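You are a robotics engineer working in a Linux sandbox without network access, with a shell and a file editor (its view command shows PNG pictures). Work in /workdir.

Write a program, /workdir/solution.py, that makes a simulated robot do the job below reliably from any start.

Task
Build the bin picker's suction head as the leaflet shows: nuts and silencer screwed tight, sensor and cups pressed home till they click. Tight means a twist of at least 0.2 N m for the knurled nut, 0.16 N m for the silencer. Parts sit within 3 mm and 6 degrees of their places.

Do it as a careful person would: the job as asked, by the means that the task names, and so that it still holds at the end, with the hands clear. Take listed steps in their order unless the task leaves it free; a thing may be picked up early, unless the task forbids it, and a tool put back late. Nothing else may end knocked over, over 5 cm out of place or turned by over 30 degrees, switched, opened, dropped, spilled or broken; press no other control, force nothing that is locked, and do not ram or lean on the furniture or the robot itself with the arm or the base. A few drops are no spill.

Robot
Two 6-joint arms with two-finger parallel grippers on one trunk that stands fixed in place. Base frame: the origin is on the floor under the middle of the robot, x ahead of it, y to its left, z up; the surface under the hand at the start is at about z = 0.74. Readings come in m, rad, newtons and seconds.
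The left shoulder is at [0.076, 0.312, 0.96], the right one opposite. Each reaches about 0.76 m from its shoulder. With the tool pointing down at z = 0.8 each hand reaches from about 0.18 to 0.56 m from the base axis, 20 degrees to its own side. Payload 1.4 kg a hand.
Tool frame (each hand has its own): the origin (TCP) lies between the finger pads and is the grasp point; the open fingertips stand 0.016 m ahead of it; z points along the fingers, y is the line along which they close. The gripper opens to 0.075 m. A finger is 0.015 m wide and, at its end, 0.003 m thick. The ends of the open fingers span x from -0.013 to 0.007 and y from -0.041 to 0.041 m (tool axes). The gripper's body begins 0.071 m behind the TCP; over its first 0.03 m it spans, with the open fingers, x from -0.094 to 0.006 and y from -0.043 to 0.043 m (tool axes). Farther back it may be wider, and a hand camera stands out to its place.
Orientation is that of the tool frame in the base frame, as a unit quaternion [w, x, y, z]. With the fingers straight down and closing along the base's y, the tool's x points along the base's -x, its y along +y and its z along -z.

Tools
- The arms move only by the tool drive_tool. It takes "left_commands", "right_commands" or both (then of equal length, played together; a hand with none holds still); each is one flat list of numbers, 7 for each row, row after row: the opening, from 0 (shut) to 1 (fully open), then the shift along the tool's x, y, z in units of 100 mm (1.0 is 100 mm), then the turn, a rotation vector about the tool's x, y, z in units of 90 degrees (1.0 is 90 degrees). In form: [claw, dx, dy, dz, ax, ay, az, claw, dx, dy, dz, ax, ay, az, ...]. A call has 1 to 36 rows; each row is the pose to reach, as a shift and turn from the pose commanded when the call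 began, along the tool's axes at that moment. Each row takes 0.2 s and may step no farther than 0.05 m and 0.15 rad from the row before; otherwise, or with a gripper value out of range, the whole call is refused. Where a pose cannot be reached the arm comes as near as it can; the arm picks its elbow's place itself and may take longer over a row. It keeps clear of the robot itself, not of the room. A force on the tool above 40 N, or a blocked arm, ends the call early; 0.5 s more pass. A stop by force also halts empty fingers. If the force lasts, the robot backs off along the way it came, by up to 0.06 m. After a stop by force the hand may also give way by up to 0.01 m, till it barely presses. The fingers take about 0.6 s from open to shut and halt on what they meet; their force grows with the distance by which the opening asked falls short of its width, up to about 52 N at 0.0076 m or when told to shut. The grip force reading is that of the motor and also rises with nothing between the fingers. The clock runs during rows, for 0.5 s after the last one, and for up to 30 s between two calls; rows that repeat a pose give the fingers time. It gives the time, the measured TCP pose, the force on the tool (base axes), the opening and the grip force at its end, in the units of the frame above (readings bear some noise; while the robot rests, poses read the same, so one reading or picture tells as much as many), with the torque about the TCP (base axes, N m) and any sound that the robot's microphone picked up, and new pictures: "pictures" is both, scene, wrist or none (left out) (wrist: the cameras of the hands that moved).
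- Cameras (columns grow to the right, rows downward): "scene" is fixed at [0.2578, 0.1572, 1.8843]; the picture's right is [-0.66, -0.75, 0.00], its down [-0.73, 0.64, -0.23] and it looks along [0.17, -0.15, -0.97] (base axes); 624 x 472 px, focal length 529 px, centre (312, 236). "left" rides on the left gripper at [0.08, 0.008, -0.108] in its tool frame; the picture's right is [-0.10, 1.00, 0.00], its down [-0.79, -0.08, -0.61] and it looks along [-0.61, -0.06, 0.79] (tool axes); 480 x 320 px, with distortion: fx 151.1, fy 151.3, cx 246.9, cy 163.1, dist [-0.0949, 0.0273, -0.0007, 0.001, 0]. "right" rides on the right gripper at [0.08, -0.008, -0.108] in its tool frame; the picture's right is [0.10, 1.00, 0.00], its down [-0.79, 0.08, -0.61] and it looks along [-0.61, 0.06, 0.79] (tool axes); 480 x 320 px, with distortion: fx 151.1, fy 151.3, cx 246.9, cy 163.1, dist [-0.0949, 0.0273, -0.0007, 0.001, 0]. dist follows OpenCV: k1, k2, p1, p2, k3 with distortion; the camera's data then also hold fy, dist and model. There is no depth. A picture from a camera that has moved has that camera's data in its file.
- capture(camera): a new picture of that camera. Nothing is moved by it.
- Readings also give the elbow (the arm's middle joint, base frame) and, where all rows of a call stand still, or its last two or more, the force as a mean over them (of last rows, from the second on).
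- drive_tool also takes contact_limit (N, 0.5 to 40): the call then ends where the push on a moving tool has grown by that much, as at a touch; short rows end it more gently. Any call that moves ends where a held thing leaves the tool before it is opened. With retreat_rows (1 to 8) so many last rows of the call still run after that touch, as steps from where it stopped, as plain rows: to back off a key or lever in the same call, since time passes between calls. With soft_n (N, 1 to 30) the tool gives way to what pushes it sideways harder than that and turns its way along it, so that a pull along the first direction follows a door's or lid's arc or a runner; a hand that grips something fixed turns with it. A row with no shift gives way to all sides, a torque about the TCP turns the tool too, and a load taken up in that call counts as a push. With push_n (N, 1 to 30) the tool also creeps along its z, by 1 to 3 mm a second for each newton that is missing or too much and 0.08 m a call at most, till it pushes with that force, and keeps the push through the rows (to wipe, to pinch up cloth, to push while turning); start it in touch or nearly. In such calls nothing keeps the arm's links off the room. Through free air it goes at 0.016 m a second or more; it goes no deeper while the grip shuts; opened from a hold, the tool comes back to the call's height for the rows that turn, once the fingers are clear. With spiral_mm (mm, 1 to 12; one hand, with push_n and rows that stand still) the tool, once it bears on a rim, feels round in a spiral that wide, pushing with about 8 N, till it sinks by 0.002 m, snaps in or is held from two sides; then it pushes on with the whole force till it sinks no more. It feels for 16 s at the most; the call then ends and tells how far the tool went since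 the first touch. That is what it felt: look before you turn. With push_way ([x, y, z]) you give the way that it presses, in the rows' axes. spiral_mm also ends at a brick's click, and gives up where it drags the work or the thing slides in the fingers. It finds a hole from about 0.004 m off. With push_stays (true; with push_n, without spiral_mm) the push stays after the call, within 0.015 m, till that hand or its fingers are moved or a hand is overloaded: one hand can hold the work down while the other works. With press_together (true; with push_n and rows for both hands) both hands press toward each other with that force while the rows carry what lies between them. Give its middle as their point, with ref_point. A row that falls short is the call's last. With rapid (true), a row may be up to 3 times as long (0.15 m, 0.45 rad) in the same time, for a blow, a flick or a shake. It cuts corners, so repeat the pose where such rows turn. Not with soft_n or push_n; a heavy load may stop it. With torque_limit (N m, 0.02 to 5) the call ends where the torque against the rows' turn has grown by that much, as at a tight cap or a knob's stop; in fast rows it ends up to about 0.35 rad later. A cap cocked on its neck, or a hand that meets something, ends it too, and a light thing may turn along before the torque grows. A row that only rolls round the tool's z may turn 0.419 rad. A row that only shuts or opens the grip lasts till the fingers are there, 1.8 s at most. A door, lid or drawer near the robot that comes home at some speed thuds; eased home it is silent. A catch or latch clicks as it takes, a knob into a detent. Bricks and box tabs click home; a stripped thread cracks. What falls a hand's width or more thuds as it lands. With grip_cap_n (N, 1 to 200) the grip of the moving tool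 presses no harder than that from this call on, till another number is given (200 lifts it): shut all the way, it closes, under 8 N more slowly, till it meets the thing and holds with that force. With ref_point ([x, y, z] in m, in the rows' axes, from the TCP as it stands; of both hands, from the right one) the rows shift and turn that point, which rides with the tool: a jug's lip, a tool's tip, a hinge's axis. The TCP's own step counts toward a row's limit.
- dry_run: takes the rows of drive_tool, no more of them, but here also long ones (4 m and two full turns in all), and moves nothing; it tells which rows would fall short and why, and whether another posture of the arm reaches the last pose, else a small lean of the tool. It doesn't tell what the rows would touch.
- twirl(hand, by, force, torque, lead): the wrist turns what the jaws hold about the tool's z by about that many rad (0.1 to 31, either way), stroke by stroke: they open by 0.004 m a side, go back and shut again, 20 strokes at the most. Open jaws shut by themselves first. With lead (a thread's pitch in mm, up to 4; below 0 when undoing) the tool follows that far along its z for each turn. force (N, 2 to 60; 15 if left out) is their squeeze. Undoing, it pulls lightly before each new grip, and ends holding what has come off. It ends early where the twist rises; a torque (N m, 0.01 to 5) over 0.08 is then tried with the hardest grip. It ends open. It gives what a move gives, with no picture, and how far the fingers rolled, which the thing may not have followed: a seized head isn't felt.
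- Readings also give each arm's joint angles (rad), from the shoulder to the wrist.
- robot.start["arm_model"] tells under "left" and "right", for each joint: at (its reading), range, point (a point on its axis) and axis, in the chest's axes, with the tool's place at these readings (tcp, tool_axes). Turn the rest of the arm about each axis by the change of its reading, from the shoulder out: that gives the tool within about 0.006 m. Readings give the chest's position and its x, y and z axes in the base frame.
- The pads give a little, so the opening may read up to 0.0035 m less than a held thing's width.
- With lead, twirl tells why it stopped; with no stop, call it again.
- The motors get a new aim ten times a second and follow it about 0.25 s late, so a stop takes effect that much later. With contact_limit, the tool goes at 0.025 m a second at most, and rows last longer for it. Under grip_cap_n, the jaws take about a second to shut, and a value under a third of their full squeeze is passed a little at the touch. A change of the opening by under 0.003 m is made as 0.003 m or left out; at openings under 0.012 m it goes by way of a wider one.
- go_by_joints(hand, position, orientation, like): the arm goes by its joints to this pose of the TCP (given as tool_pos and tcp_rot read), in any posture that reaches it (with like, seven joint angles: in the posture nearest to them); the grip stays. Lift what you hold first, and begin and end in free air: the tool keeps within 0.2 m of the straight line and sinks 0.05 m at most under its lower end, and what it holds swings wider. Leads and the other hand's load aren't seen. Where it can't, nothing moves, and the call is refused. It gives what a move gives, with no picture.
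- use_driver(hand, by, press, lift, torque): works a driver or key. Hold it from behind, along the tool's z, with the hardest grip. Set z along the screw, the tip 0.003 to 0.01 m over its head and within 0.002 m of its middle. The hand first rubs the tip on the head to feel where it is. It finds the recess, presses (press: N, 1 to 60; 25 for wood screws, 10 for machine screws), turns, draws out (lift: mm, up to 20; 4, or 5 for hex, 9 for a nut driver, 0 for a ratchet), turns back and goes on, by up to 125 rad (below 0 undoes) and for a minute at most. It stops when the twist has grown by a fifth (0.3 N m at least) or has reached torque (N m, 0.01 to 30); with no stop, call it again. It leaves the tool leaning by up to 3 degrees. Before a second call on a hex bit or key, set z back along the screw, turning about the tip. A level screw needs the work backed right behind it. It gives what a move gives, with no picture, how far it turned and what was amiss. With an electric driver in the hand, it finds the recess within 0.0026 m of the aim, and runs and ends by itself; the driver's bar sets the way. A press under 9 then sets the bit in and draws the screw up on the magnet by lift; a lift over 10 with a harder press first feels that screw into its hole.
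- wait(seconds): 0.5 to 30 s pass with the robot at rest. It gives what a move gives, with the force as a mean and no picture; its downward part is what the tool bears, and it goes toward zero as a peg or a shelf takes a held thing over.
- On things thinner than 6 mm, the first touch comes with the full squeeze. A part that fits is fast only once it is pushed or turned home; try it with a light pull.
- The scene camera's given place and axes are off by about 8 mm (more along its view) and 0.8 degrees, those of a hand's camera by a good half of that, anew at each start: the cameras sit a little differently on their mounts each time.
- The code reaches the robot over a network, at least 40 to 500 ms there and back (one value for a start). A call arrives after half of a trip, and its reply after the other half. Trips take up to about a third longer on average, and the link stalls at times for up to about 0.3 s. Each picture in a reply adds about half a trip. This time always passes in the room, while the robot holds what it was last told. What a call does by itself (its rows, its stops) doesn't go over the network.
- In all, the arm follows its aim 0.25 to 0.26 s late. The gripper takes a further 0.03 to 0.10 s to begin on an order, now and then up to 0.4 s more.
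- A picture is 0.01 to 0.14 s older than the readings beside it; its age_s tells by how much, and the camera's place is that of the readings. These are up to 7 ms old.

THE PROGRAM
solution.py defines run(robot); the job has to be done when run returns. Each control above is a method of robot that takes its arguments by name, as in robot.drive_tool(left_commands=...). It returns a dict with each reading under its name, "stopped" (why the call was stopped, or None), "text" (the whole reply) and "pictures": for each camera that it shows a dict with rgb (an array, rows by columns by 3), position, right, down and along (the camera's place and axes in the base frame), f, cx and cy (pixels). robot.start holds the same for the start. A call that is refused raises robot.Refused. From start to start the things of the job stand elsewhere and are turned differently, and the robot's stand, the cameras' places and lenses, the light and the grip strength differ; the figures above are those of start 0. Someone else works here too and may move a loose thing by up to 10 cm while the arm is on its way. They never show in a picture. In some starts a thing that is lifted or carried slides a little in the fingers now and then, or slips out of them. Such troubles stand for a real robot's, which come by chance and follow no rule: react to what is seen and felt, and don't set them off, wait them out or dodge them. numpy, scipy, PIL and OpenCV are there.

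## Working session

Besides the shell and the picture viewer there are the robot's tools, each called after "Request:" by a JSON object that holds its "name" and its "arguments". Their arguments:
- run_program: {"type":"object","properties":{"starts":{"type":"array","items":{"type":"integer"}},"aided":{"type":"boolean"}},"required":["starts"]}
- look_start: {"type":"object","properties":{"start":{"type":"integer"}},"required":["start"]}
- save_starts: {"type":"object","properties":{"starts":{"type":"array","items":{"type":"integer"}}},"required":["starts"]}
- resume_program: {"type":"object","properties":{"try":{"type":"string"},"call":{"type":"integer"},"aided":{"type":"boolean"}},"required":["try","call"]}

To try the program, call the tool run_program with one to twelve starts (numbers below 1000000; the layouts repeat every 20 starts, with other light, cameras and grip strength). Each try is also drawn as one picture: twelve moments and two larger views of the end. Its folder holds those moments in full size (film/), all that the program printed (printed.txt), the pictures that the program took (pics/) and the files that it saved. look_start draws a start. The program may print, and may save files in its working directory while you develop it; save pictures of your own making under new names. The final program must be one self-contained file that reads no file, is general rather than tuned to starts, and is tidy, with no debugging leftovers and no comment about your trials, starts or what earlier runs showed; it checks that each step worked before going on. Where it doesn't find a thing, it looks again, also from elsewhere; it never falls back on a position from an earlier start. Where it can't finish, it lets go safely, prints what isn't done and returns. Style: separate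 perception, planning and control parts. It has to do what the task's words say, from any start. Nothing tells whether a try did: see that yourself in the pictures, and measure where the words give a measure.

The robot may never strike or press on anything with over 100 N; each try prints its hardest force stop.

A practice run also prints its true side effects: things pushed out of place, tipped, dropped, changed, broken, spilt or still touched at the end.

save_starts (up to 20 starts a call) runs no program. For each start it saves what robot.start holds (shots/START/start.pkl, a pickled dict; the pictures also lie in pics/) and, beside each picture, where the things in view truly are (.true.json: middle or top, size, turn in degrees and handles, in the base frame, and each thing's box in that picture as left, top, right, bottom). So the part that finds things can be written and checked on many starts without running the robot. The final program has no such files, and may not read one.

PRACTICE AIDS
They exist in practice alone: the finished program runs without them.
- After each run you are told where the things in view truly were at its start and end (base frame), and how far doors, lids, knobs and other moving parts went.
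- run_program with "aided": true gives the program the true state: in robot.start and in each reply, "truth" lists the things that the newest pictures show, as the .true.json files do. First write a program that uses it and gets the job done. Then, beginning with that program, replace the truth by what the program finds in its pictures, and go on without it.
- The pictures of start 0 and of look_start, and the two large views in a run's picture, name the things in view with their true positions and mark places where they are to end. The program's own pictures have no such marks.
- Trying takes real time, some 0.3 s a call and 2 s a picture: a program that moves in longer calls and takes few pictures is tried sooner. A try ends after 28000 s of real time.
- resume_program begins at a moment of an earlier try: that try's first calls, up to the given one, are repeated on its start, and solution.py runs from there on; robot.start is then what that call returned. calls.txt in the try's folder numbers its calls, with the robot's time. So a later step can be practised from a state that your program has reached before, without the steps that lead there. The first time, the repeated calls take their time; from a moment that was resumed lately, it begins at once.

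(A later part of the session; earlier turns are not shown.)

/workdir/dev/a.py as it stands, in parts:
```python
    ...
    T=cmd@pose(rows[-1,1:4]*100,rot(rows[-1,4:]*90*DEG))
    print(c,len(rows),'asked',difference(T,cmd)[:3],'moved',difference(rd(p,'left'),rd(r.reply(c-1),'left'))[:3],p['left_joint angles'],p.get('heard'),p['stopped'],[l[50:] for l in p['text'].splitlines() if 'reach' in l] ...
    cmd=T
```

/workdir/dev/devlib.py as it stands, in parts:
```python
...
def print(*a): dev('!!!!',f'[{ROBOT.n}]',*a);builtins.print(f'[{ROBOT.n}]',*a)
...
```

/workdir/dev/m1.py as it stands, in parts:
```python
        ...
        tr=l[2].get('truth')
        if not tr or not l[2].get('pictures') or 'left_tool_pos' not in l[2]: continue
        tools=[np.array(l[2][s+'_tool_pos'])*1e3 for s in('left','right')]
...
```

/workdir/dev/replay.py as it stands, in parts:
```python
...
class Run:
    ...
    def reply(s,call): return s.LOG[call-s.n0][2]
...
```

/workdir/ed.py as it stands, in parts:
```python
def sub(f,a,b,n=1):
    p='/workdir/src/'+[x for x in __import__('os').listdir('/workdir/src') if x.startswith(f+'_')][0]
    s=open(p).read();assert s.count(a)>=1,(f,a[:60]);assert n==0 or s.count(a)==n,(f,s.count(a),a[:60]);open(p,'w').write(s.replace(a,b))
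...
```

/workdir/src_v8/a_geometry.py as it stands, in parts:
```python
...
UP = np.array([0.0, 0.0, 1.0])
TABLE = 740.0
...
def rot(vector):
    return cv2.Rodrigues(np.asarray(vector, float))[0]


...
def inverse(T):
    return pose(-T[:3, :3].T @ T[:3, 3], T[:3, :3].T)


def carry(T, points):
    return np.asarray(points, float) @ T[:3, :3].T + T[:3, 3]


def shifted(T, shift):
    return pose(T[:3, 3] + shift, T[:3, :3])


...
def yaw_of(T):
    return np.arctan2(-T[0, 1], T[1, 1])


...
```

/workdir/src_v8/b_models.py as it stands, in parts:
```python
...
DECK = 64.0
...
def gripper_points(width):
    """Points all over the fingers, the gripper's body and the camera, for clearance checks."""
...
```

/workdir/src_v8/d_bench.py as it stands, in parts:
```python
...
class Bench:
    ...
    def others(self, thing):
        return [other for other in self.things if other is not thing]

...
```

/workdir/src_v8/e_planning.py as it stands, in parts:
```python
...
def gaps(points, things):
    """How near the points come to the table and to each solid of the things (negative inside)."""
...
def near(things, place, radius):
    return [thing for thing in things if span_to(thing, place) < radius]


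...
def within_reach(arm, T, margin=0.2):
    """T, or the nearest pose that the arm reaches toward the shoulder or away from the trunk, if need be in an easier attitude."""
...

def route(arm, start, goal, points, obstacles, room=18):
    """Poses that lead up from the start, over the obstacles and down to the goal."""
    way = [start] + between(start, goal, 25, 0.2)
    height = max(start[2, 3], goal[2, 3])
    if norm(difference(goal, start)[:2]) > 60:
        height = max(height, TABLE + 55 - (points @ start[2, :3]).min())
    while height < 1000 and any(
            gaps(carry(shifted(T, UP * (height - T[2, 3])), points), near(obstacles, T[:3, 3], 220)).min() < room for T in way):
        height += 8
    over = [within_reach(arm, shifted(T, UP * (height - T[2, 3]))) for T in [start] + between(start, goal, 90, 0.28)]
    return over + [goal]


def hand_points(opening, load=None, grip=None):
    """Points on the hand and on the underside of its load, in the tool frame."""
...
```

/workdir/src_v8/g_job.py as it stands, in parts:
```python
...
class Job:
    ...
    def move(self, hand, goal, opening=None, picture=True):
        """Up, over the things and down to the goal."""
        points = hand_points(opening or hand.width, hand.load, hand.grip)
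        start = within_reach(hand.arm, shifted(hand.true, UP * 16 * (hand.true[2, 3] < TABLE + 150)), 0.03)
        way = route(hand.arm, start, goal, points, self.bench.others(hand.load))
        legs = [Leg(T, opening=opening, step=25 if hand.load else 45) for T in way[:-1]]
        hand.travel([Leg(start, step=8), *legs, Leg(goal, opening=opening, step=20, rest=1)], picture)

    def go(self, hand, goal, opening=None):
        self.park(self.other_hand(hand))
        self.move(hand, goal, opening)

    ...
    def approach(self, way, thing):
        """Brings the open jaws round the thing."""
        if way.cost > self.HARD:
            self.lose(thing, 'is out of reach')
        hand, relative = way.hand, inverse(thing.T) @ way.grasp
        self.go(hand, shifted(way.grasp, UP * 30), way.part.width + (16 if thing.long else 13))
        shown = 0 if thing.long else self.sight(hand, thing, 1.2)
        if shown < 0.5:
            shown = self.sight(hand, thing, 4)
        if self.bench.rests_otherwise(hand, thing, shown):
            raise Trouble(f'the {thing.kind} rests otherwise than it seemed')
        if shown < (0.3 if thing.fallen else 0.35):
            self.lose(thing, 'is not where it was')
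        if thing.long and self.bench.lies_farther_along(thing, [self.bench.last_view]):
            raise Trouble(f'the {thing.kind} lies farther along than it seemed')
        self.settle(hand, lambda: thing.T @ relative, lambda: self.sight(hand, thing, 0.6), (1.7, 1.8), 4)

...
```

```bash
cd /workdir/dev && export OMP_NUM_THREADS=1 OPENBLAS_NUM_THREADS=1 && python3 replay.py 053_start184 3 1 None 76 79 80 82 84 87 2>&1 | tail -5; cat replay.py | head -60; cat ../src/b_models.py
```

```text
import sys,glob,pickle,cv2,numpy as np,types
sys.path.insert(0,'/workdir/dev')
from core import *
np.set_printoptions(suppress=True,linewidth=220,formatter={"float":lambda x:f"{x:.1f}"},legacy="1.25")
class Run:
    def __init__(s,d):
        s.d=d if d.startswith('/') else '/workdir/runs/'+d
        s.LOG,s.LOOKS=pickle.load(open(s.d+'/log.pkl','rb'))[:2]
        s.n0=s.LOG[0][1].get('n0',0);s.files={}
        for cam in('left','right','scene'):
            fs=sorted(glob.glob(f'{s.d}/pics/*_{cam}.png'),key=lambda f:int(f.split('/')[-1].split('_')[0]))
            cs=[i+s.n0 for i,l in enumerate(s.LOG) if cam in l[2].get('pictures',{})]
            for c,f in zip(cs[::-1],fs[::-1]): s.files[c,cam]=f
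    def reply(s,call): return s.LOG[call-s.n0][2]
    def picture(s,call,cam):
        return dict(s.reply(call)['pictures'][cam],rgb=cv2.imread(s.files[call,cam])[...,::-1].copy())
    def rec(s,call): return [r for r in s.LOOKS if r['call']==call][-1]
    def scene(s,r,key='true'):
        b=Bench();b.things=[Thing(k,T) for k,T,h in r['things']]
        for i,(t,(k,T,h)) in enumerate(zip(b.things,r['things'])):
            t.fitted=h
            if r.get('fallen',[0]*99)[i]: t.become(Thing(k,t.T,True))
            if key=='true': t.T=r['after'][i]
        h=Hand.__new__(Hand);h.side=r['side'];h.picture=s.picture(r['call'],r['side'])
        h.mount,h.gain,h.width,h.grip,h.read,h.lag=[r[k] for k in('mount','gain','width','grip','read','lag')]
        h.grip=r.get('grip2',h.grip) if key=='true' else h.grip
        h.load=None if r['load'] is None else b.things[r['load']]
        h.drift=types.SimpleNamespace(looks=[0,0,0],learn=lambda*a:None);h.put(r.get(key,r['pred']))
        return b,h,{b.things[i]:d for i,d in r['loose'].items()}
def overlay(view,things,scale=3,box=None,others=()):
    im=np.clip(view.image,0,255).astype(np.uint8)[...,::-1]
    im=cv2.resize(im,None,fx=scale,fy=scale,interpolation=cv2.INTER_CUBIC)
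    e=Edges(view,things,others);o,sh=e.seek(1.5)
    for p,a,b in zip(e.pixels,o,sh):
        cv2.circle(im,tuple(np.round((p+0.5)*scale*16-8).astype(int)),16,(0,255,0) if b>5 and abs(a)<0.8 else(255,0,255),-1,cv2.LINE_AA,4)
    if 'dist' in view.picture: im=im[::-1,::-1]
    if box: im=im[box[1]*scale:box[3]*scale,box[0]*scale:box[2]*scale]
    return np.ascontiguousarray(im)
def grid(ims,cols,out='/workdir/v/c.png'):
    ims=list(ims)
    while len(ims)%cols: ims.append(ims[0]*0)
    cv2.imwrite(out,np.vstack([np.hstack(ims[i:i+cols]) for i in range(0,len(ims),cols)]))
def show(run,calls,cols=2,scale=2,box=None,draw=True):
    ims=[]
    for c in calls:
        b,h,l=run.scene(run.rec(c));v=h.view((0,)*6)
        if h.load: v.riders=v.riders[:1]
        im=overlay(v,b.things if draw else [],scale,box);cv2.putText(im,str(c),(3,14),0,0.5,(0,255,255),1);ims.append(im)
    grid(ims,cols)
if __name__=='__main__':
    show(Run(sys.argv[1]),[abs(int(a)) for a in sys.argv[5:]],int(sys.argv[2]),int(sys.argv[3]),eval(sys.argv[4]),not sys.argv[5].startswith('-'))
# ======================================================================================
# Shapes of the things. A shape has bounding planes (if it is solid) and yields edges as seen
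# from an eye: points, their tangents, outward directions, a tint and whether each one shows.
# A tint is the mix of red, green and blue that is higher inside the edge than outside it.
# ======================================================================================

TINTS = dict(blue=(-1, 0, 1), red=(1, -1.4, 0), white=(0, 0, 1), green=(-1, 0.5, -0.2), yellow=(0, 1, -1),
             amber=(0.25, 0.4, -1), dark=(-1, 0, 0), brass=(0.4, -0.2, -1), hole=(-0.3, -0.5, -0.7),
             bright=(0.3, 0.4, 0.4), grey=(-1, 0, 1), rim=(1, -0.4, 0), pale=(0, 1, 0), steel=(-1.5, 0, 2.5))


def circle(n):
    angle = (np.arange(n) + 0.5) * 2 * np.pi / n
    outward = np.c_[np.cos(angle), np.sin(angle), np.zeros(n)]
    return outward, np.cross(UP, outward)


def segment(a, b, outward, tint, n, shows=True):
    way = b - a
    return (a + np.outer((np.arange(n) + 0.5) / n, way), np.tile(way / norm(way), (n, 1)),
            np.tile(outward, (n, 1)), tint, np.full(n, shows))


class Block:
    def __init__(self, low, high, tint=None, crease=None, foot=True):
        self.low, self.high = np.array(low, float), np.array(high, float)
        self.tint, self.crease, self.foot = tint, crease, foot
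        self.planes = np.r_[np.c_[np.eye(3), -self.high], np.c_[-np.eye(3), self.low]]
        self.top = self.high[2]

    def edges(self, eye):
        found, axes = [], np.eye(3)
        for a in range(3 if self.tint else 0):
            b, c = (a + 1) % 3, (a + 2) % 3
            length = self.high[a] - self.low[a]
            for sb, sc in ((-1, -1), (-1, 1), (1, -1), (1, 1)):
                start = self.low.copy()
                start[b] = self.high[b] if sb > 0 else self.low[b]
                start[c] = self.high[c] if sc > 0 else self.low[c]
                faces = int((eye[b] - start[b]) * sb > 0) + int((eye[c] - start[c]) * sc > 0)
                upper = a != 2 and start[2] == self.top
                outward, n = sb * axes[b] + sc * axes[c], int(np.clip(length / 6, 2, 44))
                if faces == 1 and (upper or self.foot):
                    found.append(segment(start, start + length * axes[a], outward, self.tint, n))
                elif faces == 2 and upper and self.crease:
                    found.append(segment(start, start + length * axes[a], outward * [1, 1, -1], self.crease, n))
        return found


class Round:
    """An upright cylinder or cone."""

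    def __init__(self, y, z0, z1, r0, r1=None, tint=None, foot=False, cap=True, n=20):
        self.centre = np.array([0.0, y, 0.0])
        self.z0, self.top, self.r0, self.r1 = z0, z1, r0, r0 if r1 is None else r1
        self.tint, self.foot, self.cap = tint, foot, cap
        self.slope = (self.r0 - self.r1) / (z1 - z0)
        self.outward, self.tangent = circle(n)
        around = circle(16)[0][:, :2]
        sides = np.c_[around, np.full(16, self.slope), -around[:, 1] * y - 0.99 * r0 - self.slope * z0]
        self.planes = np.r_[sides / np.hypot(1, self.slope), [[0, 0, 1, -z1], [0, 0, -1, z0]]]

    def edges(self, eye):
        if not self.tint:
            return []
        eye, found = eye - self.centre, []
        for z, r, up, wanted in ((self.top, self.r1, 1, self.cap), (self.z0, self.r0, -1, self.foot)):
            if wanted:
                rim = self.outward * r + UP * z
                facing = ((eye - rim) * (self.outward + self.slope * UP)).sum(1) > 0
                found.append((rim + self.centre, self.tangent, self.outward + up * UP, self.tint,
                              facing != ((eye[2] - z) * up > 0)))
        graze = (self.r0 - self.slope * (eye[2] - self.z0)) / max(np.hypot(eye[0], eye[1]), 1e-6)
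        for side in (-1, 1) if abs(graze) < 1 else ():
            angle = np.arctan2(eye[1], eye[0]) + side * np.arccos(graze)
            out = np.array([np.cos(angle), np.sin(angle), 0])
            found.append(segment(self.centre + out * self.r0 + UP * self.z0, self.centre + out * self.r1 + UP * self.top,
                                 out, self.tint, int(np.clip((self.top - self.z0) / 2.5, 2, 8))))
        return found


class Ring:
    """A level circle on a face that looks up or down (tint inside, or outside if inward), or round a wall
    (tint away from wall's sign)."""
    planes = None

    def __init__(self, y, z, r, tint, inward=False, wall=0, face=1, n=20):
        self.outward, self.tangent = circle(n)
        self.points = self.outward * r + [0, y, z]
        self.tint, self.inward, self.wall, self.face = tint, inward, wall, face

    def edges(self, eye):
        sight = eye - self.points
        if self.wall:
            facing = (sight * self.outward).sum(1) > 0.25 * np.linalg.norm(sight[:, :2], axis=1)
            return [(self.points, self.tangent, np.tile(UP * self.wall, (len(sight), 1)), self.tint, facing)]
        return [(self.points, self.tangent, -self.outward if self.inward else self.outward, self.tint,
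                 sight[:, 2] * self.face > 0)]


class Line:
    planes = None

    def __init__(self, a, b, outward, tint, n):
        self.edge = segment(np.array(a, float), np.array(b, float), outward, tint, n)

    def edges(self, eye):
        return [self.edge]


class Hull:
    def __init__(self, points):
        self.planes = np.unique(np.round(ConvexHull(np.array(points, float)).equations, 6), axis=0)

    def edges(self, eye):
        return []


# Every model has its origin at the middle of its foot and its long side along y.
DECK = 64.0
POCKETS = (-60, -20, 20, 60)
STUDS = (-104, 104)
STUD_TOP = DECK + 30
PORT, PORT_TOP = 160, DECK + 7.6
SOCKET = -160
RACK_SLOTS = (-105, -63, -21, 21, 63, 105)

MODELS = {
    'manifold': [Block((-26.6, -181.7, 34.4), (26.6, 181.7, DECK), 'blue'),
                 *[Ring(y, DECK, 9.3, 'hole') for y in POCKETS], Ring(SOCKET, DECK, 9.1, 'hole'),
                 *[Round(y, DECK, STUD_TOP, 4) for y in STUDS],
                 Round(PORT, DECK, PORT_TOP, 10.7, tint='brass'), Ring(PORT, PORT_TOP, 6.7, 'dark'),
                 Block((-55, -81, 0), (55, 81, 5)), Round(0, 5, 34.4, 30), Block((-8, 181, 40), (8, 206, 57))],
    'rack': [Block((-25.7, -127.6, 0), (25.7, 127.6, 4), 'dark'),
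             Block((-15.1, -120, 4), (15.1, 120, 11.9), 'dark', 'bright', foot=False)],
    'tray': [Block((-25.9, -115.1, 0), (25.9, 115.1, 5.1), 'dark')],
    'gasket': [Block((-28, -120, 0), (28, 120, 4), 'red'), *[Ring(y, 4, 10.3, 'rim', True, n=28) for y in POCKETS],
               *[Ring(y, 4, 4.5, 'rim', True, n=16) for y in STUDS]],
    'plate': [Block((-27.9, -120.2, 0), (27.9, 120.2, 16.2), 'white'), *[Ring(y, 16.2, 4.4, 'hole', n=12) for y in STUDS],
              *[Round(y, 19.2, 30, 4, tint='brass', n=8) for y in POCKETS],
              *[Round(y, 16.2, 19.2, 6, tint='brass', foot=True, n=12) for y in POCKETS]],
    'filter': [Round(0, 0, 3.6, 8.6, tint='hole', foot=True, cap=False), Ring(0, 3.6, 8.6, 'bright', wall=-1),
               Round(0, 3.6, 22.3, 8.8, tint='pale', cap=False), Ring(0, 22.3, 8.6, 'bright', wall=1),
               Round(0, 22.3, 26, 8.8, 7.8, tint='hole')],
    'nozzle': [Round(0, 0, 40, 6.4, tint='brass', n=12), Ring(0, 40.5, 2.8, 'dark', n=10)],
    'sensor': [Round(0, 0, 37, 8.8), Round(0, 37, 44.3, 8.7, tint='yellow'), Ring(0, 37, 8.7, 'yellow', wall=-1),
               Ring(0, 44.4, 5.3, 'yellow', True, n=12)],
    'nut': [Round(0, 0, 4, 9), Round(0, 4, 15.3, 13.8, tint='grey', n=14), Ring(0, 15, 13.3, 'bright', wall=-1),
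            Ring(0, 16.4, 8.9, 'brass'), Ring(0, 16.1, 4.2, 'dark', n=10)],
    'silencer': [Round(0, 0, 33, 15.7, tint='hole', foot=True), Round(0, 33, 35.5, 15.7, 14.3, tint='hole'),
                 Ring(0, 36, 10.9, 'rim')],
    'large cup': [Round(0, 0, 11, 8.8, tint='green', foot=True, cap=False), Round(0, 13, 33, 16),
                  Round(0, 33, 34, 18, tint='green', n=28)],
    'small cup': [Round(0, 0, 11, 8.8, tint='amber', foot=True, cap=False), Round(0, 13, 33, 12),
                  Round(0, 33, 34, 13.6, tint='amber', n=28)],
}


def fallen_cup(radius, tint):
    return [Round(0, 0, 11, 8.8, tint=tint, foot=True, cap=False), Ring(0, -0.1, 4, 'hole', face=-1, n=10),
            Round(0, 11, 15, 9, radius - 0.5, tint=tint, n=28), Round(0, 15, 33, radius - 2),
            Round(0, 33, 34, radius, tint=tint, n=28)]


# The round things with the edges that show when they lie on their sides or upside down.
FALLEN = {
    'filter': [Round(0, 0, 3.6, 8.6, tint='hole', foot=True, cap=False), Ring(0, 3.6, 8.6, 'bright', wall=-1),
               Round(0, 3.6, 22.3, 8.8, tint='grey', cap=False), Ring(0, 22.3, 8.6, 'bright', wall=1),
               Round(0, 22.3, 26, 8.6, tint='hole')],
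    'nozzle': [Round(0, 0, 40, 6.4, tint='brass', foot=True, n=12), Ring(0, 40.5, 2.8, 'dark', n=10),
               Ring(0, -0.5, 2.8, 'dark', face=-1, n=10), *[Ring(0, 8.6 + 0.9 * way, 6.5, 'dark', wall=way) for way in (-1, 1)]],
    'sensor': [Round(0, 0, 37, 8.6, tint='steel', foot=True, cap=False), Round(0, 37, 44.3, 8.9, tint='yellow'),
               Ring(0, 37, 8.7, 'yellow', wall=-1), Ring(0, 44.4, 5.3, 'yellow', True, n=12)],
    'nut': [Round(0, 4, 15.3, 13.7, tint='grey', foot=True), Ring(0, 16.2, 8.9, 'brass', n=16), Ring(0, 16.1, 4.2, 'dark', n=8),
            Round(0, 0, 4, 9, tint='brass', foot=True, cap=False, n=16), Ring(0, 4, 9, 'brass', wall=1, n=16),
            Ring(0, -0.1, 4.2, 'dark', face=-1, n=8)],
    'silencer': MODELS['silencer'],
    'large cup': fallen_cup(18, 'green'),
    'small cup': fallen_cup(13.6, 'amber'),
}
HALF_LENGTHS = {'manifold': 200, 'rack': 128, 'tray': 115, 'gasket': 120, 'plate': 120}
FIXTURES = ('manifold', 'rack', 'tray')


class Thing:
    def __init__(self, kind, T, fallen=False, shapes=None):
        self.kind, self.T, self.fallen = kind, T, fallen
        self.shapes = shapes or (FALLEN if fallen else MODELS)[kind]
        self.rest = T                   # where it was last taken from
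        self.fitted = False             # it sits on the manifold

    def become(self, other):
        self.T, self.fallen, self.shapes = other.T, other.fallen, other.shapes

    @property
    def axis(self):
        return self.T[:3, 2]

    @property
    def middle(self):
        return carry(self.T, (0, 0, self.height / 2))

    @property
    def radius(self):
        return max(shape.r0 for shape in self.shapes if isinstance(shape, Round))

    @property
    def place(self):
        return self.T[:3, 3]

    @property
    def long(self):
        return self.kind in HALF_LENGTHS

    @property
    def height(self):
        return max(shape.top for shape in self.shapes if shape.planes is not None)


# The gripper in its tool frame. A finger's sections: z, back edge's x, thickness.
FINGER = ((16, -5, 3), (-4, -19, 5.6), (-16, -27, 8.4), (-30, -37, 15), (-46, -55, 21), (-66, -92, 23))
FINGER_FRONT = 7.0


def gripper_solids(width, margin=1.5):
    solids = [Block((-96, -47, -200), (8, 47, -60))]
    for side in (-1, 1):
        for sections in (FINGER[:3], FINGER[2:5], FINGER[4:]):
            solids.append(Hull([(x, side * (width / 2 + y), z + margin * (z > 0)) for z, back, thick in sections
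                                for x in (back - margin, FINGER_FRONT + margin) for y in (-margin / 2, thick + margin)]))
    return solids


def finger_outline(width):
    """The fingers' edges as their own camera sees them."""
    lines = []
    for side in (-1, 1):
        outer = [(FINGER_FRONT, side * (width / 2 + y), z)
                 for y, z in ((2.52, 14), (3.95, 6), (5.61, -4), (8.37, -16), (14.73, -30))]
        inner = [(x, side * width / 2, z) for x, z in ((-4.58, 14.5), (-14.29, 4), (-24.66, -12), (-35.82, -30))]
        lines += [Line(a, b, (0, side, 0), 'dark', 5) for a, b in zip(outer, outer[1:])]
        lines += [Line(a, b, (0, -side, 0), 'dark', 5) for a, b in zip(inner, inner[1:])]
        lines.append(Line((6, side * (width / 2 + 0.5), 16), (6, side * (width / 2 + 2), 16), UP, 'dark', 2))
    return lines


def gripper_points(width):
    """Points all over the fingers, the gripper's body and the camera, for clearance checks."""
    z, back, thick = np.array(FINGER[::-1], float).T
    points = []
    for level in (16, 13, 10, 6, 2, -3, -9, -16, -24, -33, -44, -55, -66):
        for x in np.linspace(np.interp(level, z, back), FINGER_FRONT, 4 if level > 0 else 7):
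            points += [(x, side * (width / 2 + y), level) for side in (-1, 1) for y in (0, np.interp(level, z, thick))]
    points += [(x, y, level) for x in np.linspace(-94, 8, 8) for y in np.linspace(-45, 45, 7) for level in (-66, -100)]
    points += [(x, y, level) for x in (30, 50, 65, 80, 96) for y in (-24, -8, 8, 24) for level in (-96 - 10 * (x < 60), -125)]
    return np.array(points, float)
```

View /workdir/v/c.png

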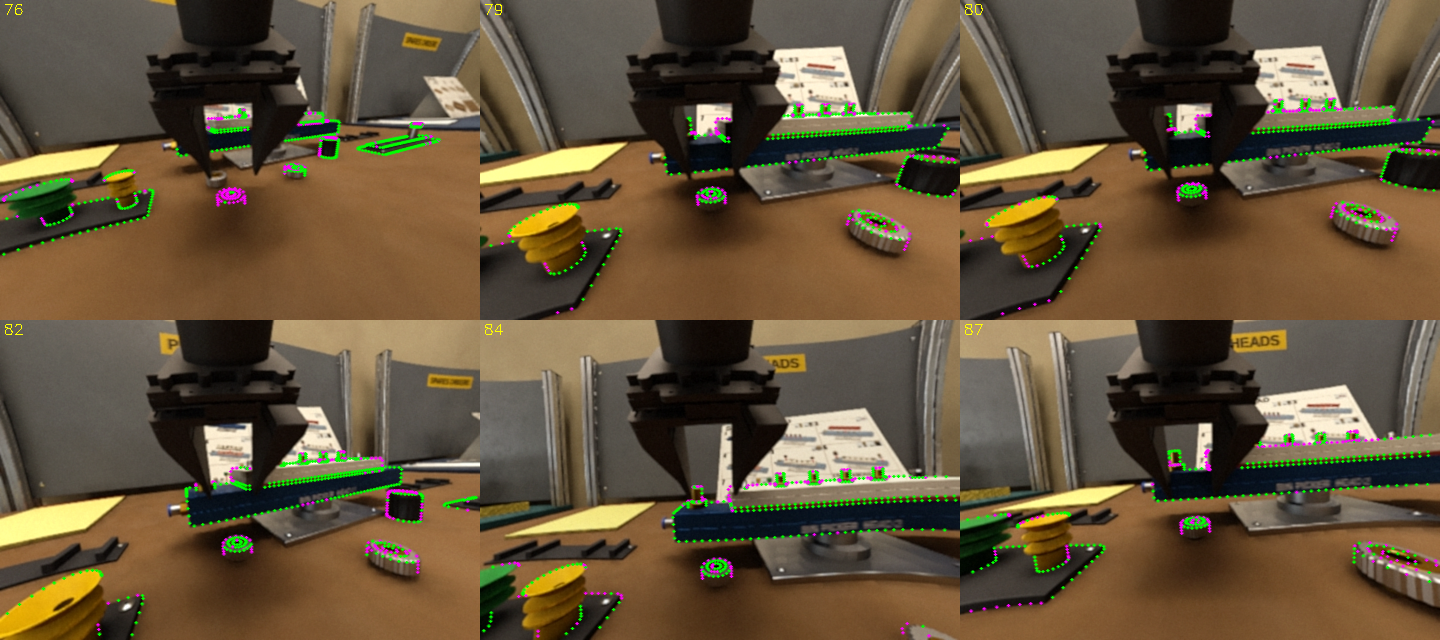

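```bash
cd /workdir/dev && export OMP_NUM_THREADS=1 OPENBLAS_NUM_THREADS=1 && cat > u28.py <<'E'
from replay import *
R=Run('053_start184')
np.set_printoptions(formatter={"float":lambda x:f"{x:.2f}"})
for c in range(76,91):
    r=R.reply(c)
    print(c,np.array(r['left_tool_pos'])*1000,np.array(r['left_joint angles']),np.array(r['left_elbow'])*1000,np.array(r['left_wrist_force']),np.array(r['left_moment']),r.get('heard'))
for c in (79,84,87):
    print(c)
    for t in R.reply(c).get('truth',[]): print('   ',{k:(np.round(np.array(v)*1000) if k in('middle','top','size') else v) for k,v in t.items() if k!='box'})
E
python3 u28.py | cut -c1-250; cat ../runs/053_start184/printed.txt | cut -c1-200 | head -20; ls ../runs/053_start184 ../runs/053_start184/film
```

```text
76 [428.70 190.50 778.20] [0.29 0.45 0.00 2.21 -0.05 1.58 0.03] [189.00 261.10 1198.00] [-0.10 -0.50 1.20] [0.02 0.03 0.03] None
77 [395.70 201.80 900.30] [0.29 0.27 0.00 1.83 0.79 1.59 0.03] [146.00 273.70 1215.10] [-0.90 -0.10 0.30] [-0.03 0.01 0.03] None
78 [438.90 106.70 944.60] [0.48 0.58 0.00 1.20 1.15 1.63 0.15] [206.00 223.80 1180.90] [-1.90 0.60 -1.60] [-0.01 0.00 -0.02] None
79 [524.50 190.90 778.40] [0.26 0.71 0.00 1.74 0.17 1.70 0.20] [247.10 250.90 1160.00] [-0.70 0.80 2.40] [0.00 0.00 0.06] None
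80 [524.50 191.30 772.60] [0.26 0.72 0.00 1.77 0.11 1.71 0.20] [248.00 250.00 1158.00] [-10.90 0.20 13.60] [0.23 -0.69 0.27] None
81 [520.10 191.30 766.10] [0.27 0.73 0.00 1.76 0.13 1.73 0.20] [250.10 247.90 1155.90] [0.70 -0.20 -0.30] [0.06 0.10 0.00] None
82 [527.50 192.80 800.50] [0.23 0.59 0.00 1.95 -0.11 1.58 0.03] [223.00 262.00 1179.00] [-10.40 1.30 11.80] [0.15 -0.34 0.15] None
83 [521.30 195.20 796.90] [0.24 0.59 0.00 1.97 -0.11 1.62 0.03] [222.00 261.00 1179.90] [-4.60 0.90 2.00] [0.04 0.05 0.09] None
84 [531.60 192.10 819.50] [0.31 0.56 0.00 1.97 -0.14 1.90 0.32] [212.00 250.90 1184.00] [-18.90 4.00 19.50] [-0.73 -0.48 -0.32] None
85 [526.30 193.80 818.30] [0.32 0.55 0.00 1.98 -0.13 1.93 0.32] [210.00 251.00 1184.80] [-0.40 -1.30 1.00] [0.03 0.04 0.00] None
86 [529.20 189.70 819.90] [0.31 0.56 0.00 1.93 -0.06 1.89 0.34] [213.00 251.00 1184.00] [-0.10 -0.20 1.40] [-0.11 -0.16 -0.03] None
87 [523.20 193.10 781.00] [0.31 0.65 0.00 1.96 -0.16 1.89 0.33] [230.90 245.20 1170.00] [-2.40 0.40 0.40] [0.01 -0.02 0.05] None
88 [525.00 192.40 750.00] [0.31 0.74 0.00 1.96 -0.26 1.90 0.33] [249.10 238.90 1153.90] [-1.00 0.00 0.50] [-0.01 0.05 0.02] None
89 [524.50 192.10 748.00] [0.31 0.75 0.00 1.97 -0.27 1.90 0.33] [250.00 239.00 1154.10] [0.90 -0.10 0.30] [0.03 0.01 0.00] None
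90 [524.10 192.00 747.70] [0.31 0.75 0.00 1.97 -0.28 1.90 0.33] [250.00 239.00 1154.10] [0.40 0.30 0.40] [0.00 0.07 -0.02] None
79
    {'name': 'filter cartridge', 'centre': [0.566, 0.11, 0.801], 'size': array([18.00, 18.00, 26.00]), 'yaw': -67.0, 'tilt': 0, 'foot_top_z': [0.788, 0.814]}
    {'name': 'filter cartridge', 'centre': [0.565, 0.069, 0.801], 'size': array([18.00, 18.00, 26.00]), 'yaw': -59.0, 'tilt': 0, 'foot_top_z': [0.788, 0.814]}
    {'name': 'filter cartridge', 'centre': [0.566, 0.03, 0.801], 'size': array([18.00, 18.00, 26.00]), 'yaw': -56.0, 'tilt': 0, 'foot_top_z': [0.788, 0.814]}
    {'name': 'filter cartridge', 'centre': [0.566, -0.011, 0.801], 'size': array([18.00, 18.00, 26.00]), 'yaw': -52.0, 'tilt': 0, 'foot_top_z': [0.788, 0.814]}
    {'name': 'ejector nozzle', 'centre': [0.566, 0.21, 0.808], 'size': array([13.00, 13.00, 40.00]), 'yaw': -49.0, 'tilt': 0, 'foot_top_z': [0.788, 0.828]}
    {'name': 'gasket', 'centre': [0.566, 0.049, 0.806], 'size': array([240.00, 56.00, 4.00]), 'yaw': -90.0, 'tilt': 0, 'foot_top_z': [0.804, 0.808]}
    {'name': 'cup plate', 'centre': [0.566, 0.051, 0.823], 'size': array([240.00, 56.00, 30.00]), 'yaw': -90.0, 'tilt': 0, 'foot_top_z': [0.808, 0.838]}
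    {'name': 'knurled nut', 'centre': [0.457, 0.079, 0.748], 'size': array([28.00, 28.00, 16.00]), 'yaw': -65.0, 'tilt': 0, 'foot_top_z': [0.74, 0.756]}
    {'name': 'knurled nut', 'centre': [0.526, 0.189, 0.748], 'size': array([28.00, 28.00, 16.00]), 'yaw': -109.0, 'tilt': 0, 'foot_top_z': [0.74, 0.756]}
    {'name': 'silencer', 'centre': [0.503, -0.053, 0.758], 'size': array([32.00, 32.00, 36.00]), 'yaw': -94.0, 'tilt': 0, 'foot_top_z': [0.74, 0.776]}
    {'name': 'proximity sensor', 'centre': [0.476, -0.348, 0.766], 'size': array([18.00, 18.00, 44.00]), 'yaw': -90.0, 'tilt': 0, 'foot_top_z': [0.744, 0.788]}
    {'name': 'large suction cup', 'centre': [0.476, 0.478, 0.763], 'size': array([36.00, 36.00, 34.00]), 'yaw': -90.0, 'tilt': 0, 'foot_top_z': [0.746, 0.78]}
    {'name': 'small suction cup', 'centre': [0.476, 0.416, 0.763], 'size': array([27.00, 27.00, 34.00]), 'yaw': -90.0, 'tilt': 0, 'foot_top_z': [0.746, 0.78]}
    {'name': 'small suction cup', 'centre': [0.476, 0.292, 0.763], 'size': array([27.00, 27.00, 34.00]), 'yaw': -90.0, 'tilt': 0, 'foot_top_z': [0.746, 0.78]}
    {'name': 'large suction cup', 'centre': [0.476, 0.354, 0.763], 'size': array([36.00, 36.00, 34.00]), 'yaw': -90.0, 'tilt': 0, 'foot_top_z': [0.746, 0.78]}
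    {'name': 'leaflet', 'centre': [0.804, -0.029, 0.873], 'size': array([420.00, 193.00, 265.00]), 'yaw': -103.0, 'tilt': 0, 'foot_top_z': [0.74, 1.005]}
84
    {'name': 'filter cartridge', 'centre': [0.566, 0.11, 0.801], 'size': array([18.00, 18.00, 26.00]), 'yaw': -67.0, 'tilt': 0, 'foot_top_z': [0.788, 0.814]}
    {'name': 'filter cartridge', 'centre': [0.565, 0.069, 0.801], 'size': array([18.00, 18.00, 26.00]), 'yaw': -59.0, 'tilt': 0, 'foot_top_z': [0.788, 0.814]}
    {'name': 'filter cartridge', 'centre': [0.566, 0.03, 0.801], 'size': array([18.00, 18.00, 26.00]), 'yaw': -56.0, 'tilt': 0, 'foot_top_z': [0.788, 0.814]}
    {'name': 'filter cartridge', 'centre': [0.566, -0.011, 0.801], 'size': array([18.00, 18.00, 26.00]), 'yaw': -52.0, 'tilt': 0, 'foot_top_z': [0.788, 0.814]}
    {'name': 'ejector nozzle', 'centre': [0.566, 0.21, 0.808], 'size': array([13.00, 13.00, 40.00]), 'yaw': -49.0, 'tilt': 0, 'foot_top_z': [0.788, 0.828]}
    {'name': 'gasket', 'centre': [0.566, 0.049, 0.806], 'size': array([240.00, 56.00, 4.00]), 'yaw': -91.0, 'tilt': 0, 'foot_top_z': [0.804, 0.808]}
    {'name': 'cup plate', 'centre': [0.566, 0.05, 0.823], 'size': array([240.00, 56.00, 30.00]), 'yaw': -91.0, 'tilt': 0, 'foot_top_z': [0.808, 0.838]}
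    {'name': 'knurled nut', 'centre': [0.457, 0.079, 0.748], 'size': array([28.00, 28.00, 16.00]), 'yaw': -65.0, 'tilt': 0, 'foot_top_z': [0.74, 0.756]}
    {'name': 'knurled nut', 'centre': [0.526, 0.189, 0.748], 'size': array([28.00, 28.00, 16.00]), 'yaw': -109.0, 'tilt': 0, 'foot_top_z': [0.74, 0.756]}
    {'name': 'silencer', 'centre': [0.503, -0.053, 0.758], 'size': array([32.00, 32.00, 36.00]), 'yaw': -94.0, 'tilt': 0, 'foot_top_z': [0.74, 0.776]}
    {'name': 'proximity sensor', 'centre': [0.476, -0.348, 0.766], 'size': array([18.00, 18.00, 44.00]), 'yaw': -90.0, 'tilt': 0, 'foot_top_z': [0.744, 0.788]}
    {'name': 'large suction cup', 'centre': [0.476, 0.478, 0.763], 'size': array([36.00, 36.00, 34.00]), 'yaw': -90.0, 'tilt': 0, 'foot_top_z': [0.746, 0.78]}
    {'name': 'small suction cup', 'centre': [0.476, 0.416, 0.763], 'size': array([27.00, 27.00, 34.00]), 'yaw': -90.0, 'tilt': 0, 'foot_top_z': [0.746, 0.78]}
    {'name': 'small suction cup', 'centre': [0.476, 0.292, 0.763], 'size': array([27.00, 27.00, 34.00]), 'yaw': -90.0, 'tilt': 0, 'foot_top_z': [0.746, 0.78]}
    {'name': 'large suction cup', 'centre': [0.476, 0.354, 0.763], 'size': array([36.00, 36.00, 34.00]), 'yaw': -90.0, 'tilt': 0, 'foot_top_z': [0.746, 0.78]}
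    {'name': 'leaflet', 'centre': [0.804, -0.029, 0.873], 'size': array([420.00, 193.00, 265.00]), 'yaw': -103.0, 'tilt': 0, 'foot_top_z': [0.74, 1.005]}
87
    {'name': 'filter cartridge', 'centre': [0.566, 0.11, 0.801], 'size': array([18.00, 18.00, 26.00]), 'yaw': -67.0, 'tilt': 0, 'foot_top_z': [0.788, 0.814]}
    {'name': 'filter cartridge', 'centre': [0.565, 0.069, 0.801], 'size': array([18.00, 18.00, 26.00]), 'yaw': -59.0, 'tilt': 0, 'foot_top_z': [0.788, 0.814]}
    {'name': 'filter cartridge', 'centre': [0.566, 0.03, 0.801], 'size': array([18.00, 18.00, 26.00]), 'yaw': -56.0, 'tilt': 0, 'foot_top_z': [0.788, 0.814]}
    {'name': 'filter cartridge', 'centre': [0.566, -0.011, 0.801], 'size': array([18.00, 18.00, 26.00]), 'yaw': -52.0, 'tilt': 0, 'foot_top_z': [0.788, 0.814]}
    {'name': 'ejector nozzle', 'centre': [0.566, 0.21, 0.808], 'size': array([13.00, 13.00, 40.00]), 'yaw': -49.0, 'tilt': 0, 'foot_top_z': [0.788, 0.828]}
    {'name': 'gasket', 'centre': [0.566, 0.049, 0.806], 'size': array([240.00, 56.00, 4.00]), 'yaw': -91.0, 'tilt': 0, 'foot_top_z': [0.804, 0.808]}
    {'name': 'cup plate', 'centre': [0.566, 0.05, 0.823], 'size': array([240.00, 56.00, 30.00]), 'yaw': -91.0, 'tilt': 0, 'foot_top_z': [0.808, 0.838]}
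    {'name': 'knurled nut', 'centre': [0.457, 0.079, 0.748], 'size': array([28.00, 28.00, 16.00]), 'yaw': -65.0, 'tilt': 0, 'foot_top_z': [0.74, 0.756]}
    {'name': 'knurled nut', 'centre': [0.526, 0.189, 0.748], 'size': array([28.00, 28.00, 16.00]), 'yaw': -109.0, 'tilt': 0, 'foot_top_z': [0.74, 0.756]}
    {'name': 'silencer', 'centre': [0.503, -0.053, 0.758], 'size': array([32.00, 32.00, 36.00]), 'yaw': -94.0, 'tilt': 0, 'foot_top_z': [0.74, 0.776]}
    {'name': 'proximity sensor', 'centre': [0.476, -0.348, 0.766], 'size': array([18.00, 18.00, 44.00]), 'yaw': -90.0, 'tilt': 0, 'foot_top_z': [0.744, 0.788]}
    {'name': 'large suction cup', 'centre': [0.476, 0.478, 0.763], 'size': array([36.00, 36.00, 34.00]), 'yaw': -90.0, 'tilt': 0, 'foot_top_z': [0.746, 0.78]}
    {'name': 'small suction cup', 'centre': [0.476, 0.416, 0.763], 'size': array([27.00, 27.00, 34.00]), 'yaw': -90.0, 'tilt': 0, 'foot_top_z': [0.746, 0.78]}
    {'name': 'small suction cup', 'centre': [0.476, 0.292, 0.763], 'size': array([27.00, 27.00, 34.00]), 'yaw': -90.0, 'tilt': 0, 'foot_top_z': [0.746, 0.78]}
    {'name': 'large suction cup', 'centre': [0.476, 0.354, 0.763], 'size': array([36.00, 36.00, 34.00]), 'yaw': -90.0, 'tilt': 0, 'foot_top_z': [0.746, 0.78]}
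    {'name': 'leaflet', 'centre': [0.804, -0.029, 0.873], 'size': array([420.00, 193.00, 265.00]), 'yaw': -103.0, 'tilt': 0, 'foot_top_z': [0.74, 1.005]}
[76] Trying again, as the nut is not where it was.
[81] Trying again, as the left arm was stopped: stopped in row 2 (left hand): the force on the tool passed its limit at 40 N (the readings are from after the stop); the commanded pose is now the measu
[83] Trying again, as the left arm was stopped: stopped in row 6 (left hand): the force on the tool passed its limit at 43 N (the readings are from after the stop); the commanded pose is now the measu
[85] Trying again, as the left arm was stopped: stopped in row 4 (left hand): the force on the tool passed its limit at 43 N (the readings are from after the stop); the commanded pose is now the measu
[86] Trying again, as the left arm was stopped: stopped in row 10 (left hand): the force on the tool passed its limit at 40 N (the readings are from after the stop); the commanded pose is now the meas
[408] The suction head is built.
../runs/053_start184:
calls.txt
dev.txt
film
film.png
log.pkl
pics
printed.txt
snaps.pkl
solution.py

../runs/053_start184/film:
00_0s.png
01_58s.png
02_104s.png
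03_138s.png
04_201s.png
05_279s.png
06_390s.png
07_540s.png
08_746s.png
09_874s.png
10_1022s.png
11_1192s.png
```

```bash
cd /workdir && cat > /tmp/e1.py <<'E'
import sys; sys.path.insert(0,'/workdir')
from ed import *
sub('e','''def route(arm, start, goal, points, obstacles, room=18):''','''def stand_off(T, rise, points, obstacles):
    """The pose that is higher by rise and, if T is low beside the manifold, drawn back enough to pass it going up or down."""
    def cost(back):
        column = [shifted(T, UP * height - ahead * back) for height in range(rise, 110, 12)]
        return max(13 - min(gaps(carry(above, points), head).min() for above in column), 0) + back / 8

    ahead = rot(UP * yaw_of(T))[:, 0]
    head = [thing for thing in near(obstacles, T[:3, 3], 120) if thing.fitted or thing.kind == 'manifold']
    back = min(range(0, 36, 5), key=cost) if head and T[2, 3] < TABLE + DECK - 12 else 0
    return shifted(T, UP * rise - ahead * back)


def route(arm, start, goal, points, obstacles, room=18):''')
sub('g','''        points = hand_points(opening or hand.width, hand.load, hand.grip)
        start = within_reach(hand.arm, shifted(hand.true, UP * 16 * (hand.true[2, 3] < TABLE + 150)), 0.03)
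        way = route(hand.arm, start, goal, points, self.bench.others(hand.load))
''','''        points, obstacles = hand_points(opening or hand.width, hand.load, hand.grip), self.bench.others(hand.load)
        start = within_reach(hand.arm, stand_off(hand.true, 16 if hand.true[2, 3] < TABLE + 150 else 0, points, obstacles), 0.03)
        way = route(hand.arm, start, goal, points, obstacles)
''')
sub('g','''        hand, relative = way.hand, inverse(thing.T) @ way.grasp
        self.go(hand, shifted(way.grasp, UP * 30), way.part.width + (16 if thing.long else 13))
''','''        hand, relative, opening = way.hand, inverse(thing.T) @ way.grasp, way.part.width + (16 if thing.long else 13)
        self.go(hand, stand_off(way.grasp, 30, gripper_points(opening), self.bench.others(thing)), opening)
''')
E
python3 /tmp/e1.py && grep -n "def yaw_of" -A6 src/a_geometry.py && grep -n "def tool_axes" -A8 src/a_geometry.py && cat build.py && cat dev/devlib.py | head -150 && cat dev/x22.py
```

```text
87:def yaw_of(T):
88-    return np.arctan2(-T[0, 1], T[1, 1])
89-
90-
91-def tilt_of(T):
92-    return np.arccos(np.clip(T[2, 2], -1, 1))
93-
95:def tool_axes(heading, lean):
96-    """Fingers down, leaning forward along the heading, with the jaws closing level."""
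97-    return rot(UP * heading) @ rot([0, -lean, 0]) @ np.diag([-1.0, 1.0, -1.0])
98-
99-
100-def between(A, B, step, turn):
101-    """Poses along the straight way from A (left out) to B."""
102-    twist = difference(B, A)
103-    n = int(max(1, np.ceil(norm(twist[:3]) / step), np.ceil(norm(twist[3:]) / turn)))
import sys,glob,os
os.chdir('/workdir')
parts=[open(f).read() for f in sorted(glob.glob('src/[a-z]_*.py'))]
core=''.join(parts).rstrip('\n')+'\n'
open('dev/core.py','w').write(core)
tail=''.join('\n\n'+open(f'dev/{t}.py').read() for t in sys.argv[1:])
open('solution.py','w').write(core+tail)
compile(core+tail,'solution.py','exec');print(len(core.splitlines()),'lines',sys.argv[1:])
# ---- dev helpers
import pickle,time,os,sys,traceback,builtins,types
np.set_printoptions(suppress=True,linewidth=220,formatter={'float':lambda x:f'{x:.1f}'},legacy='1.25')
LOG=[];LOOKS=[];SNAPS={};DEV=open('dev.txt','w',buffering=1)
def dev(*a): builtins.print(*a,file=DEV)
def print(*a): dev('!!!!',f'[{ROBOT.n}]',*a);builtins.print(f'[{ROBOT.n}]',*a)
NAMES={'filter cartridge':'filter','ejector nozzle':'nozzle','gasket':'gasket','cup plate':'plate','knurled nut':'nut','silencer':'silencer','proximity sensor':'sensor','large suction cup':'large cup','small suction cup':'small cup'}
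class Spy:
    def __init__(s,robot):
        s.r=robot;s.start=robot.start;s.Refused=robot.Refused;s.n=0;s.last=robot.start;s.truth=robot.start.get('truth');s.t0=time.time()
        s.keep('start',{},robot.start)
    job=None
    def keep(s,name,kw,r):
        LOG.append((name,kw,{k:({c:{a:b for a,b in p.items() if a!='rgb'} for c,p in v.items()} if k=='pictures' else v) for k,v in r.items()},time.time()-s.t0))
        for c,p in r.get('pictures',{}).items(): p['call']=s.n;p['cam']=c
    def __getattr__(s,name):
        f=getattr(s.r,name)
        def g(**kw):
            s.n+=1;r=f(**kw);s.last=r;s.keep(name,kw,r)
            if r.get('truth') and r.get('pictures'): s.truth=r['truth']
            return r
        return g
def true_of(robot,thing):
    ts=[t for t in (robot.truth or []) if NAMES.get(t['name'])==thing.kind]
    if not ts: return None
    c=carry(thing.T,(0,0,thing.height/2))
    try:
        M=robot.job.bench.one('manifold').T;o=np.array([50,-50,0])*(start_no()%20==16)
        Y=pose(np.array([565.5,49.5,740])+o);c=carry(Y@inverse(M),c)
    except Exception: pass
    t=min(ts,key=lambda t:norm(np.array(t['centre'])*1e3-c))
    return np.array(t['centre'])*1e3,c,t
def tell(robot,hand,tag,thing=None,goal=None):
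    s=f'[{robot.n}] {hand.side[0]} {tag} w={hand.width:.1f} F={hand.force} Mz={hand.moment[2]:.2f}'
    if goal is not None:
        d=difference(hand.true,goal);s+=f' off={d[:3]} {d[3:]/DEG}'
    if thing is not None and hand.picture is not None:
        r=true_of(robot,thing)
        if r: s+=f' TRUE={r[0].round().astype(int)} {r[2]["tilt"]}/{r[2]["yaw"]:.0f} e-t={r[1]-r[0]}'
    if robot.last.get('stopped'): s+=' STOP '+str(robot.last['stopped'])
    dev(s)
def state(self,hand):
    return dict(call=hand.picture['call'],side=hand.side,pred=hand.true,read=hand.read,lag=hand.lag,mount=hand.mount,gain=hand.gain,width=hand.width,grip=hand.grip,
             load=self.things.index(hand.load) if hand.load in self.things else None,things=[(t.kind,t.T,t.fitted) for t in self.things],fallen=[t.fallen for t in self.things])
_look=Bench.look
def look(self,hand,loose=None):
    pred=hand.true;rec=state(self,hand);rec['loose']={self.things.index(t):d for t,d in (loose or {}).items()};LOOKS.append(rec)
    r=_look(self,hand,loose);rec['true']=hand.true;rec['after']=[t.T for t in self.things]
    fx=max((q for t,q in r.items() if t.kind in FIXTURES),default=-1)
    tell(hand.robot,hand,getattr(hand,'who','')+f' q={fx:.2f} sur={difference(hand.true,pred)[:3]} '+' '.join(f'{t.kind}:{r.get(t,-1):.2f}' for t in loose or {}),hand.load or next(iter(loose or {}),None),getattr(hand,'goal',None))
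    return r
Bench.look=look
def save(): pickle.dump((LOG,LOOKS),open('log.pkl','wb'));pickle.dump(SNAPS,open('snaps.pkl','wb'))
_follow=Hand.follow
def follow(self,legs,picture=False,**o):
    try: return _follow(self,legs,picture,**o)
    finally:
        self.goal=next((l.goal for l in legs[::-1] if l.goal is not None),None);self.who=sys._getframe(1).f_code.co_name
        if self.who=='travel': self.who=sys._getframe(2).f_code.co_name
        if not picture or self.reply['stopped'] or self.emptied: tell(self.robot,self,self.who,None,self.goal)
        snd=[l for l in self.reply['text'].splitlines() if not l.startswith(('left_','right_','chest','time_s','right joints','left joints','stops so far'))]
        if snd: dev('      TEXT',snd)
Hand.follow=follow
_m=types.ModuleType('core');sys.modules['core']=_m
for _n,_c in list(globals().items()):
    if isinstance(_c,type) and _c.__module__==__name__: _c.__module__='core';setattr(_m,_n,_c)
Hand.__getstate__=lambda h:{k:v for k,v in h.__dict__.items() if k not in('robot','reply','picture')}
Job.__getstate__=lambda h:{k:v for k,v in h.__dict__.items() if k not in('robot',)}
Bench.__getstate__=lambda h:dict(h.__dict__,last_view=None)
Thing.__getstate__=lambda t:dict(t.__dict__,shapes=None)
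def _ss(t,d): t.__dict__.update(d);t.__dict__.setdefault('fallen',False);t.shapes=(FALLEN if t.fallen else MODELS)[t.kind]
Thing.__setstate__=_ss
def mark(name):
    dev(f'######## {name} call {ROBOT.n} t={ROBOT.last["time_s"]:.0f} cpu={time.process_time():.0f} real={time.time()-ROBOT.t0:.0f}');SNAPS[ROBOT.n]=pickle.dumps(ROBOT.job)
def restore(robot,run,call):
    job=pickle.loads(pickle.load(open(f'/workdir/runs/{run}/snaps.pkl','rb'))[call]);robot.n=call;LOG[0][1]['n0']=call
    for p in robot.start.get('pictures',{}).values(): p['call']=call
    for h in job.hands: h.robot=robot;h.reply=robot.start;h.picture=robot.start.get('pictures',{}).get(h.side)
    job.robot=robot;robot.job=job
    return job
def start_no(): return int(os.getcwd().split('start')[-1].split('_')[0])
_init=Job.__init__
RESUME=None
def init(self,robot):
    if RESUME: self.__dict__.update(restore(robot,*RESUME).__dict__)
    else: _init(self,robot)
    robot.job=self
Job.__init__=init
_run=run
def run(robot):
    global ROBOT
    ROBOT=robot=Spy(robot)
    try: globals().get('exp',_run)(robot)
    except Exception: traceback.print_exc(file=sys.stdout);traceback.print_exc(file=DEV)
    finally: mark('end');save()
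_lwl=Job.look_with_load
def lwl(self,hand):
    g=hand.grip;q=_lwl(self,hand);d=difference(hand.true@hand.grip,hand.true@g)
    r=true_of(hand.robot,hand.load);LOOKS[-1]['grip2']=hand.grip
    dev(f'      load q={q:.2f} moved={d[:3]} {d[3:]/DEG} foot={hand.load.place} rv={rotvec(hand.load.T[:3,:3])/DEG}',f'e-t={r[1]-r[0]}' if r else '')
    return q
Job.look_with_load=lwl
def _wrap(name,before):
    f=getattr(Job,name)
    def g(self,*a,**k): before(self,*a,**k);return f(self,*a,**k)
    setattr(Job,name,g)
def desc(w): return f"{w.hand.side[0]} c={w.cost:.1f} ln={np.degrees(np.arccos(-w.grasp[2,2])):.0f} h={yaw_of(w.grasp)/DEG:.0f}>{'' if w.headings is None else np.degrees(w.headings).round().astype(int).tolist()}"
_wrap('fit_part',lambda s,*a:mark(f'fit {a}'))
_wrap('recover',lambda s,*a:mark(f'recover {a}'))
_wrap('pick',lambda s,w,t:dev(f'---- pick {t.kind} {t.place} {desc(w)}'))
_survey=Job.survey
def survey(self):
    _survey(self);dev('SURVEY',self.bench.one('manifold').place,f"{yaw_of(self.bench.one('manifold').T)/DEG:.1f}",*[f'{t.kind}{(r[1]-r[0])[:2]}' for t in self.bench.things for r in [true_of(ROBOT,t)] if r])
Job.survey=survey
_build=Job.build
def build(self):
    try: _build(self)
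    except Trouble: raise
    except Exception: traceback.print_exc(file=sys.stdout);traceback.print_exc(file=DEV);raise
Job.build=build
def _bs(b,d): b.__dict__.update(d);b.__dict__.setdefault('misses',[]);b.dropped=b.__dict__.get('dropped') if isinstance(b.__dict__.get('dropped'),dict) else {}
Bench.__setstate__=_bs
def att(t): return f'{t.kind} mid={t.middle} tilt={tilt_of(t.T)/DEG:.0f} yaw={np.arctan2(t.axis[1],t.axis[0])/DEG:.0f}'
_fs=Bench.fit_attitude
def fs(self,*a):
    r=_fs(self,*a);dev(f'      attitude {r[0]:.2f} {att(r[1])}');return r
Bench.fit_attitude=fs
_wrap('stand_up',lambda s,t:mark(f'stand up {att(t)}'))
_wrap('lay_down',lambda s,h:dev(f'---- lay down axis={h.grip[:3,2]*10} lean={plan_tipping(h.grip[:3,2])[1]/DEG:.0f}'))
Arm.shunned=[]
def drop(job,robot,thing,rng):
    B=job.bench;kind=thing.kind
    way=job.best_way(thing,job.on_manifold(104,DECK),True);hand=way.hand
    job.pick(way,thing)
    p=carry(hand.true,PINCH);h=yaw_of(hand.true)
    if p[0]>450: p[0]=450
    up=pinching(p+UP*rng.uniform(25,40),h,way.lean)
    T=within_reach(hand.arm,pinching(carry(up,PINCH),h,way.lean-rng.uniform(50,75)*DEG),0.1)
    hand.travel([Leg(shifted(hand.true,UP*25),step=8),Leg(up),Leg(T,rest=1)]);place=thing.place;hand.let_go();B.things.remove(thing);B.dropped[kind]=place
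    hand.follow([Leg(opening=75,rest=6),Leg(within_reach(hand.arm,shifted(up,UP*40)),rest=4)],picture=True)
    return place
def states(robot,kind): return [((np.array(t['centre'])*1e3).round().astype(int).tolist(),t['tilt']) for t in robot.truth if NAMES.get(t['name'])==kind]
def exp(robot):
    job=Job(robot);job.survey();rng=np.random.default_rng(start_no());B=job.bench;kind='nut'
    for k in range(4):
        thing=min(B.all(kind),key=lambda t:norm(t.place-(430,100,740)))
        mark('drop '+kind);known=list(B.all(kind))
        try: place=drop(job,robot,thing,rng)
        except Trouble as e: print('drop failed',e);job.recover();continue
        for n in range(6):
            try:
                job.recover(place)
                if n==0: print('lies',states(robot,kind))
                thing=next(t for t in B.all(kind) if t not in known);print('found',att(thing))
                if thing.fallen: job.stand_up(thing)
                way=job.best_way(thing,job.free_spot(thing));job.approach(way,thing)
                way.hand.follow([Leg(shifted(way.hand.true,UP*40),rest=1)],picture=True)
                print('UP',states(robot,kind));break
            except Trouble as e:
                print('again',e);place=getattr(e,'place',None)
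                if 'cannot be found' in str(e): job.withdraw();return
        else: break
    job.withdraw()
```

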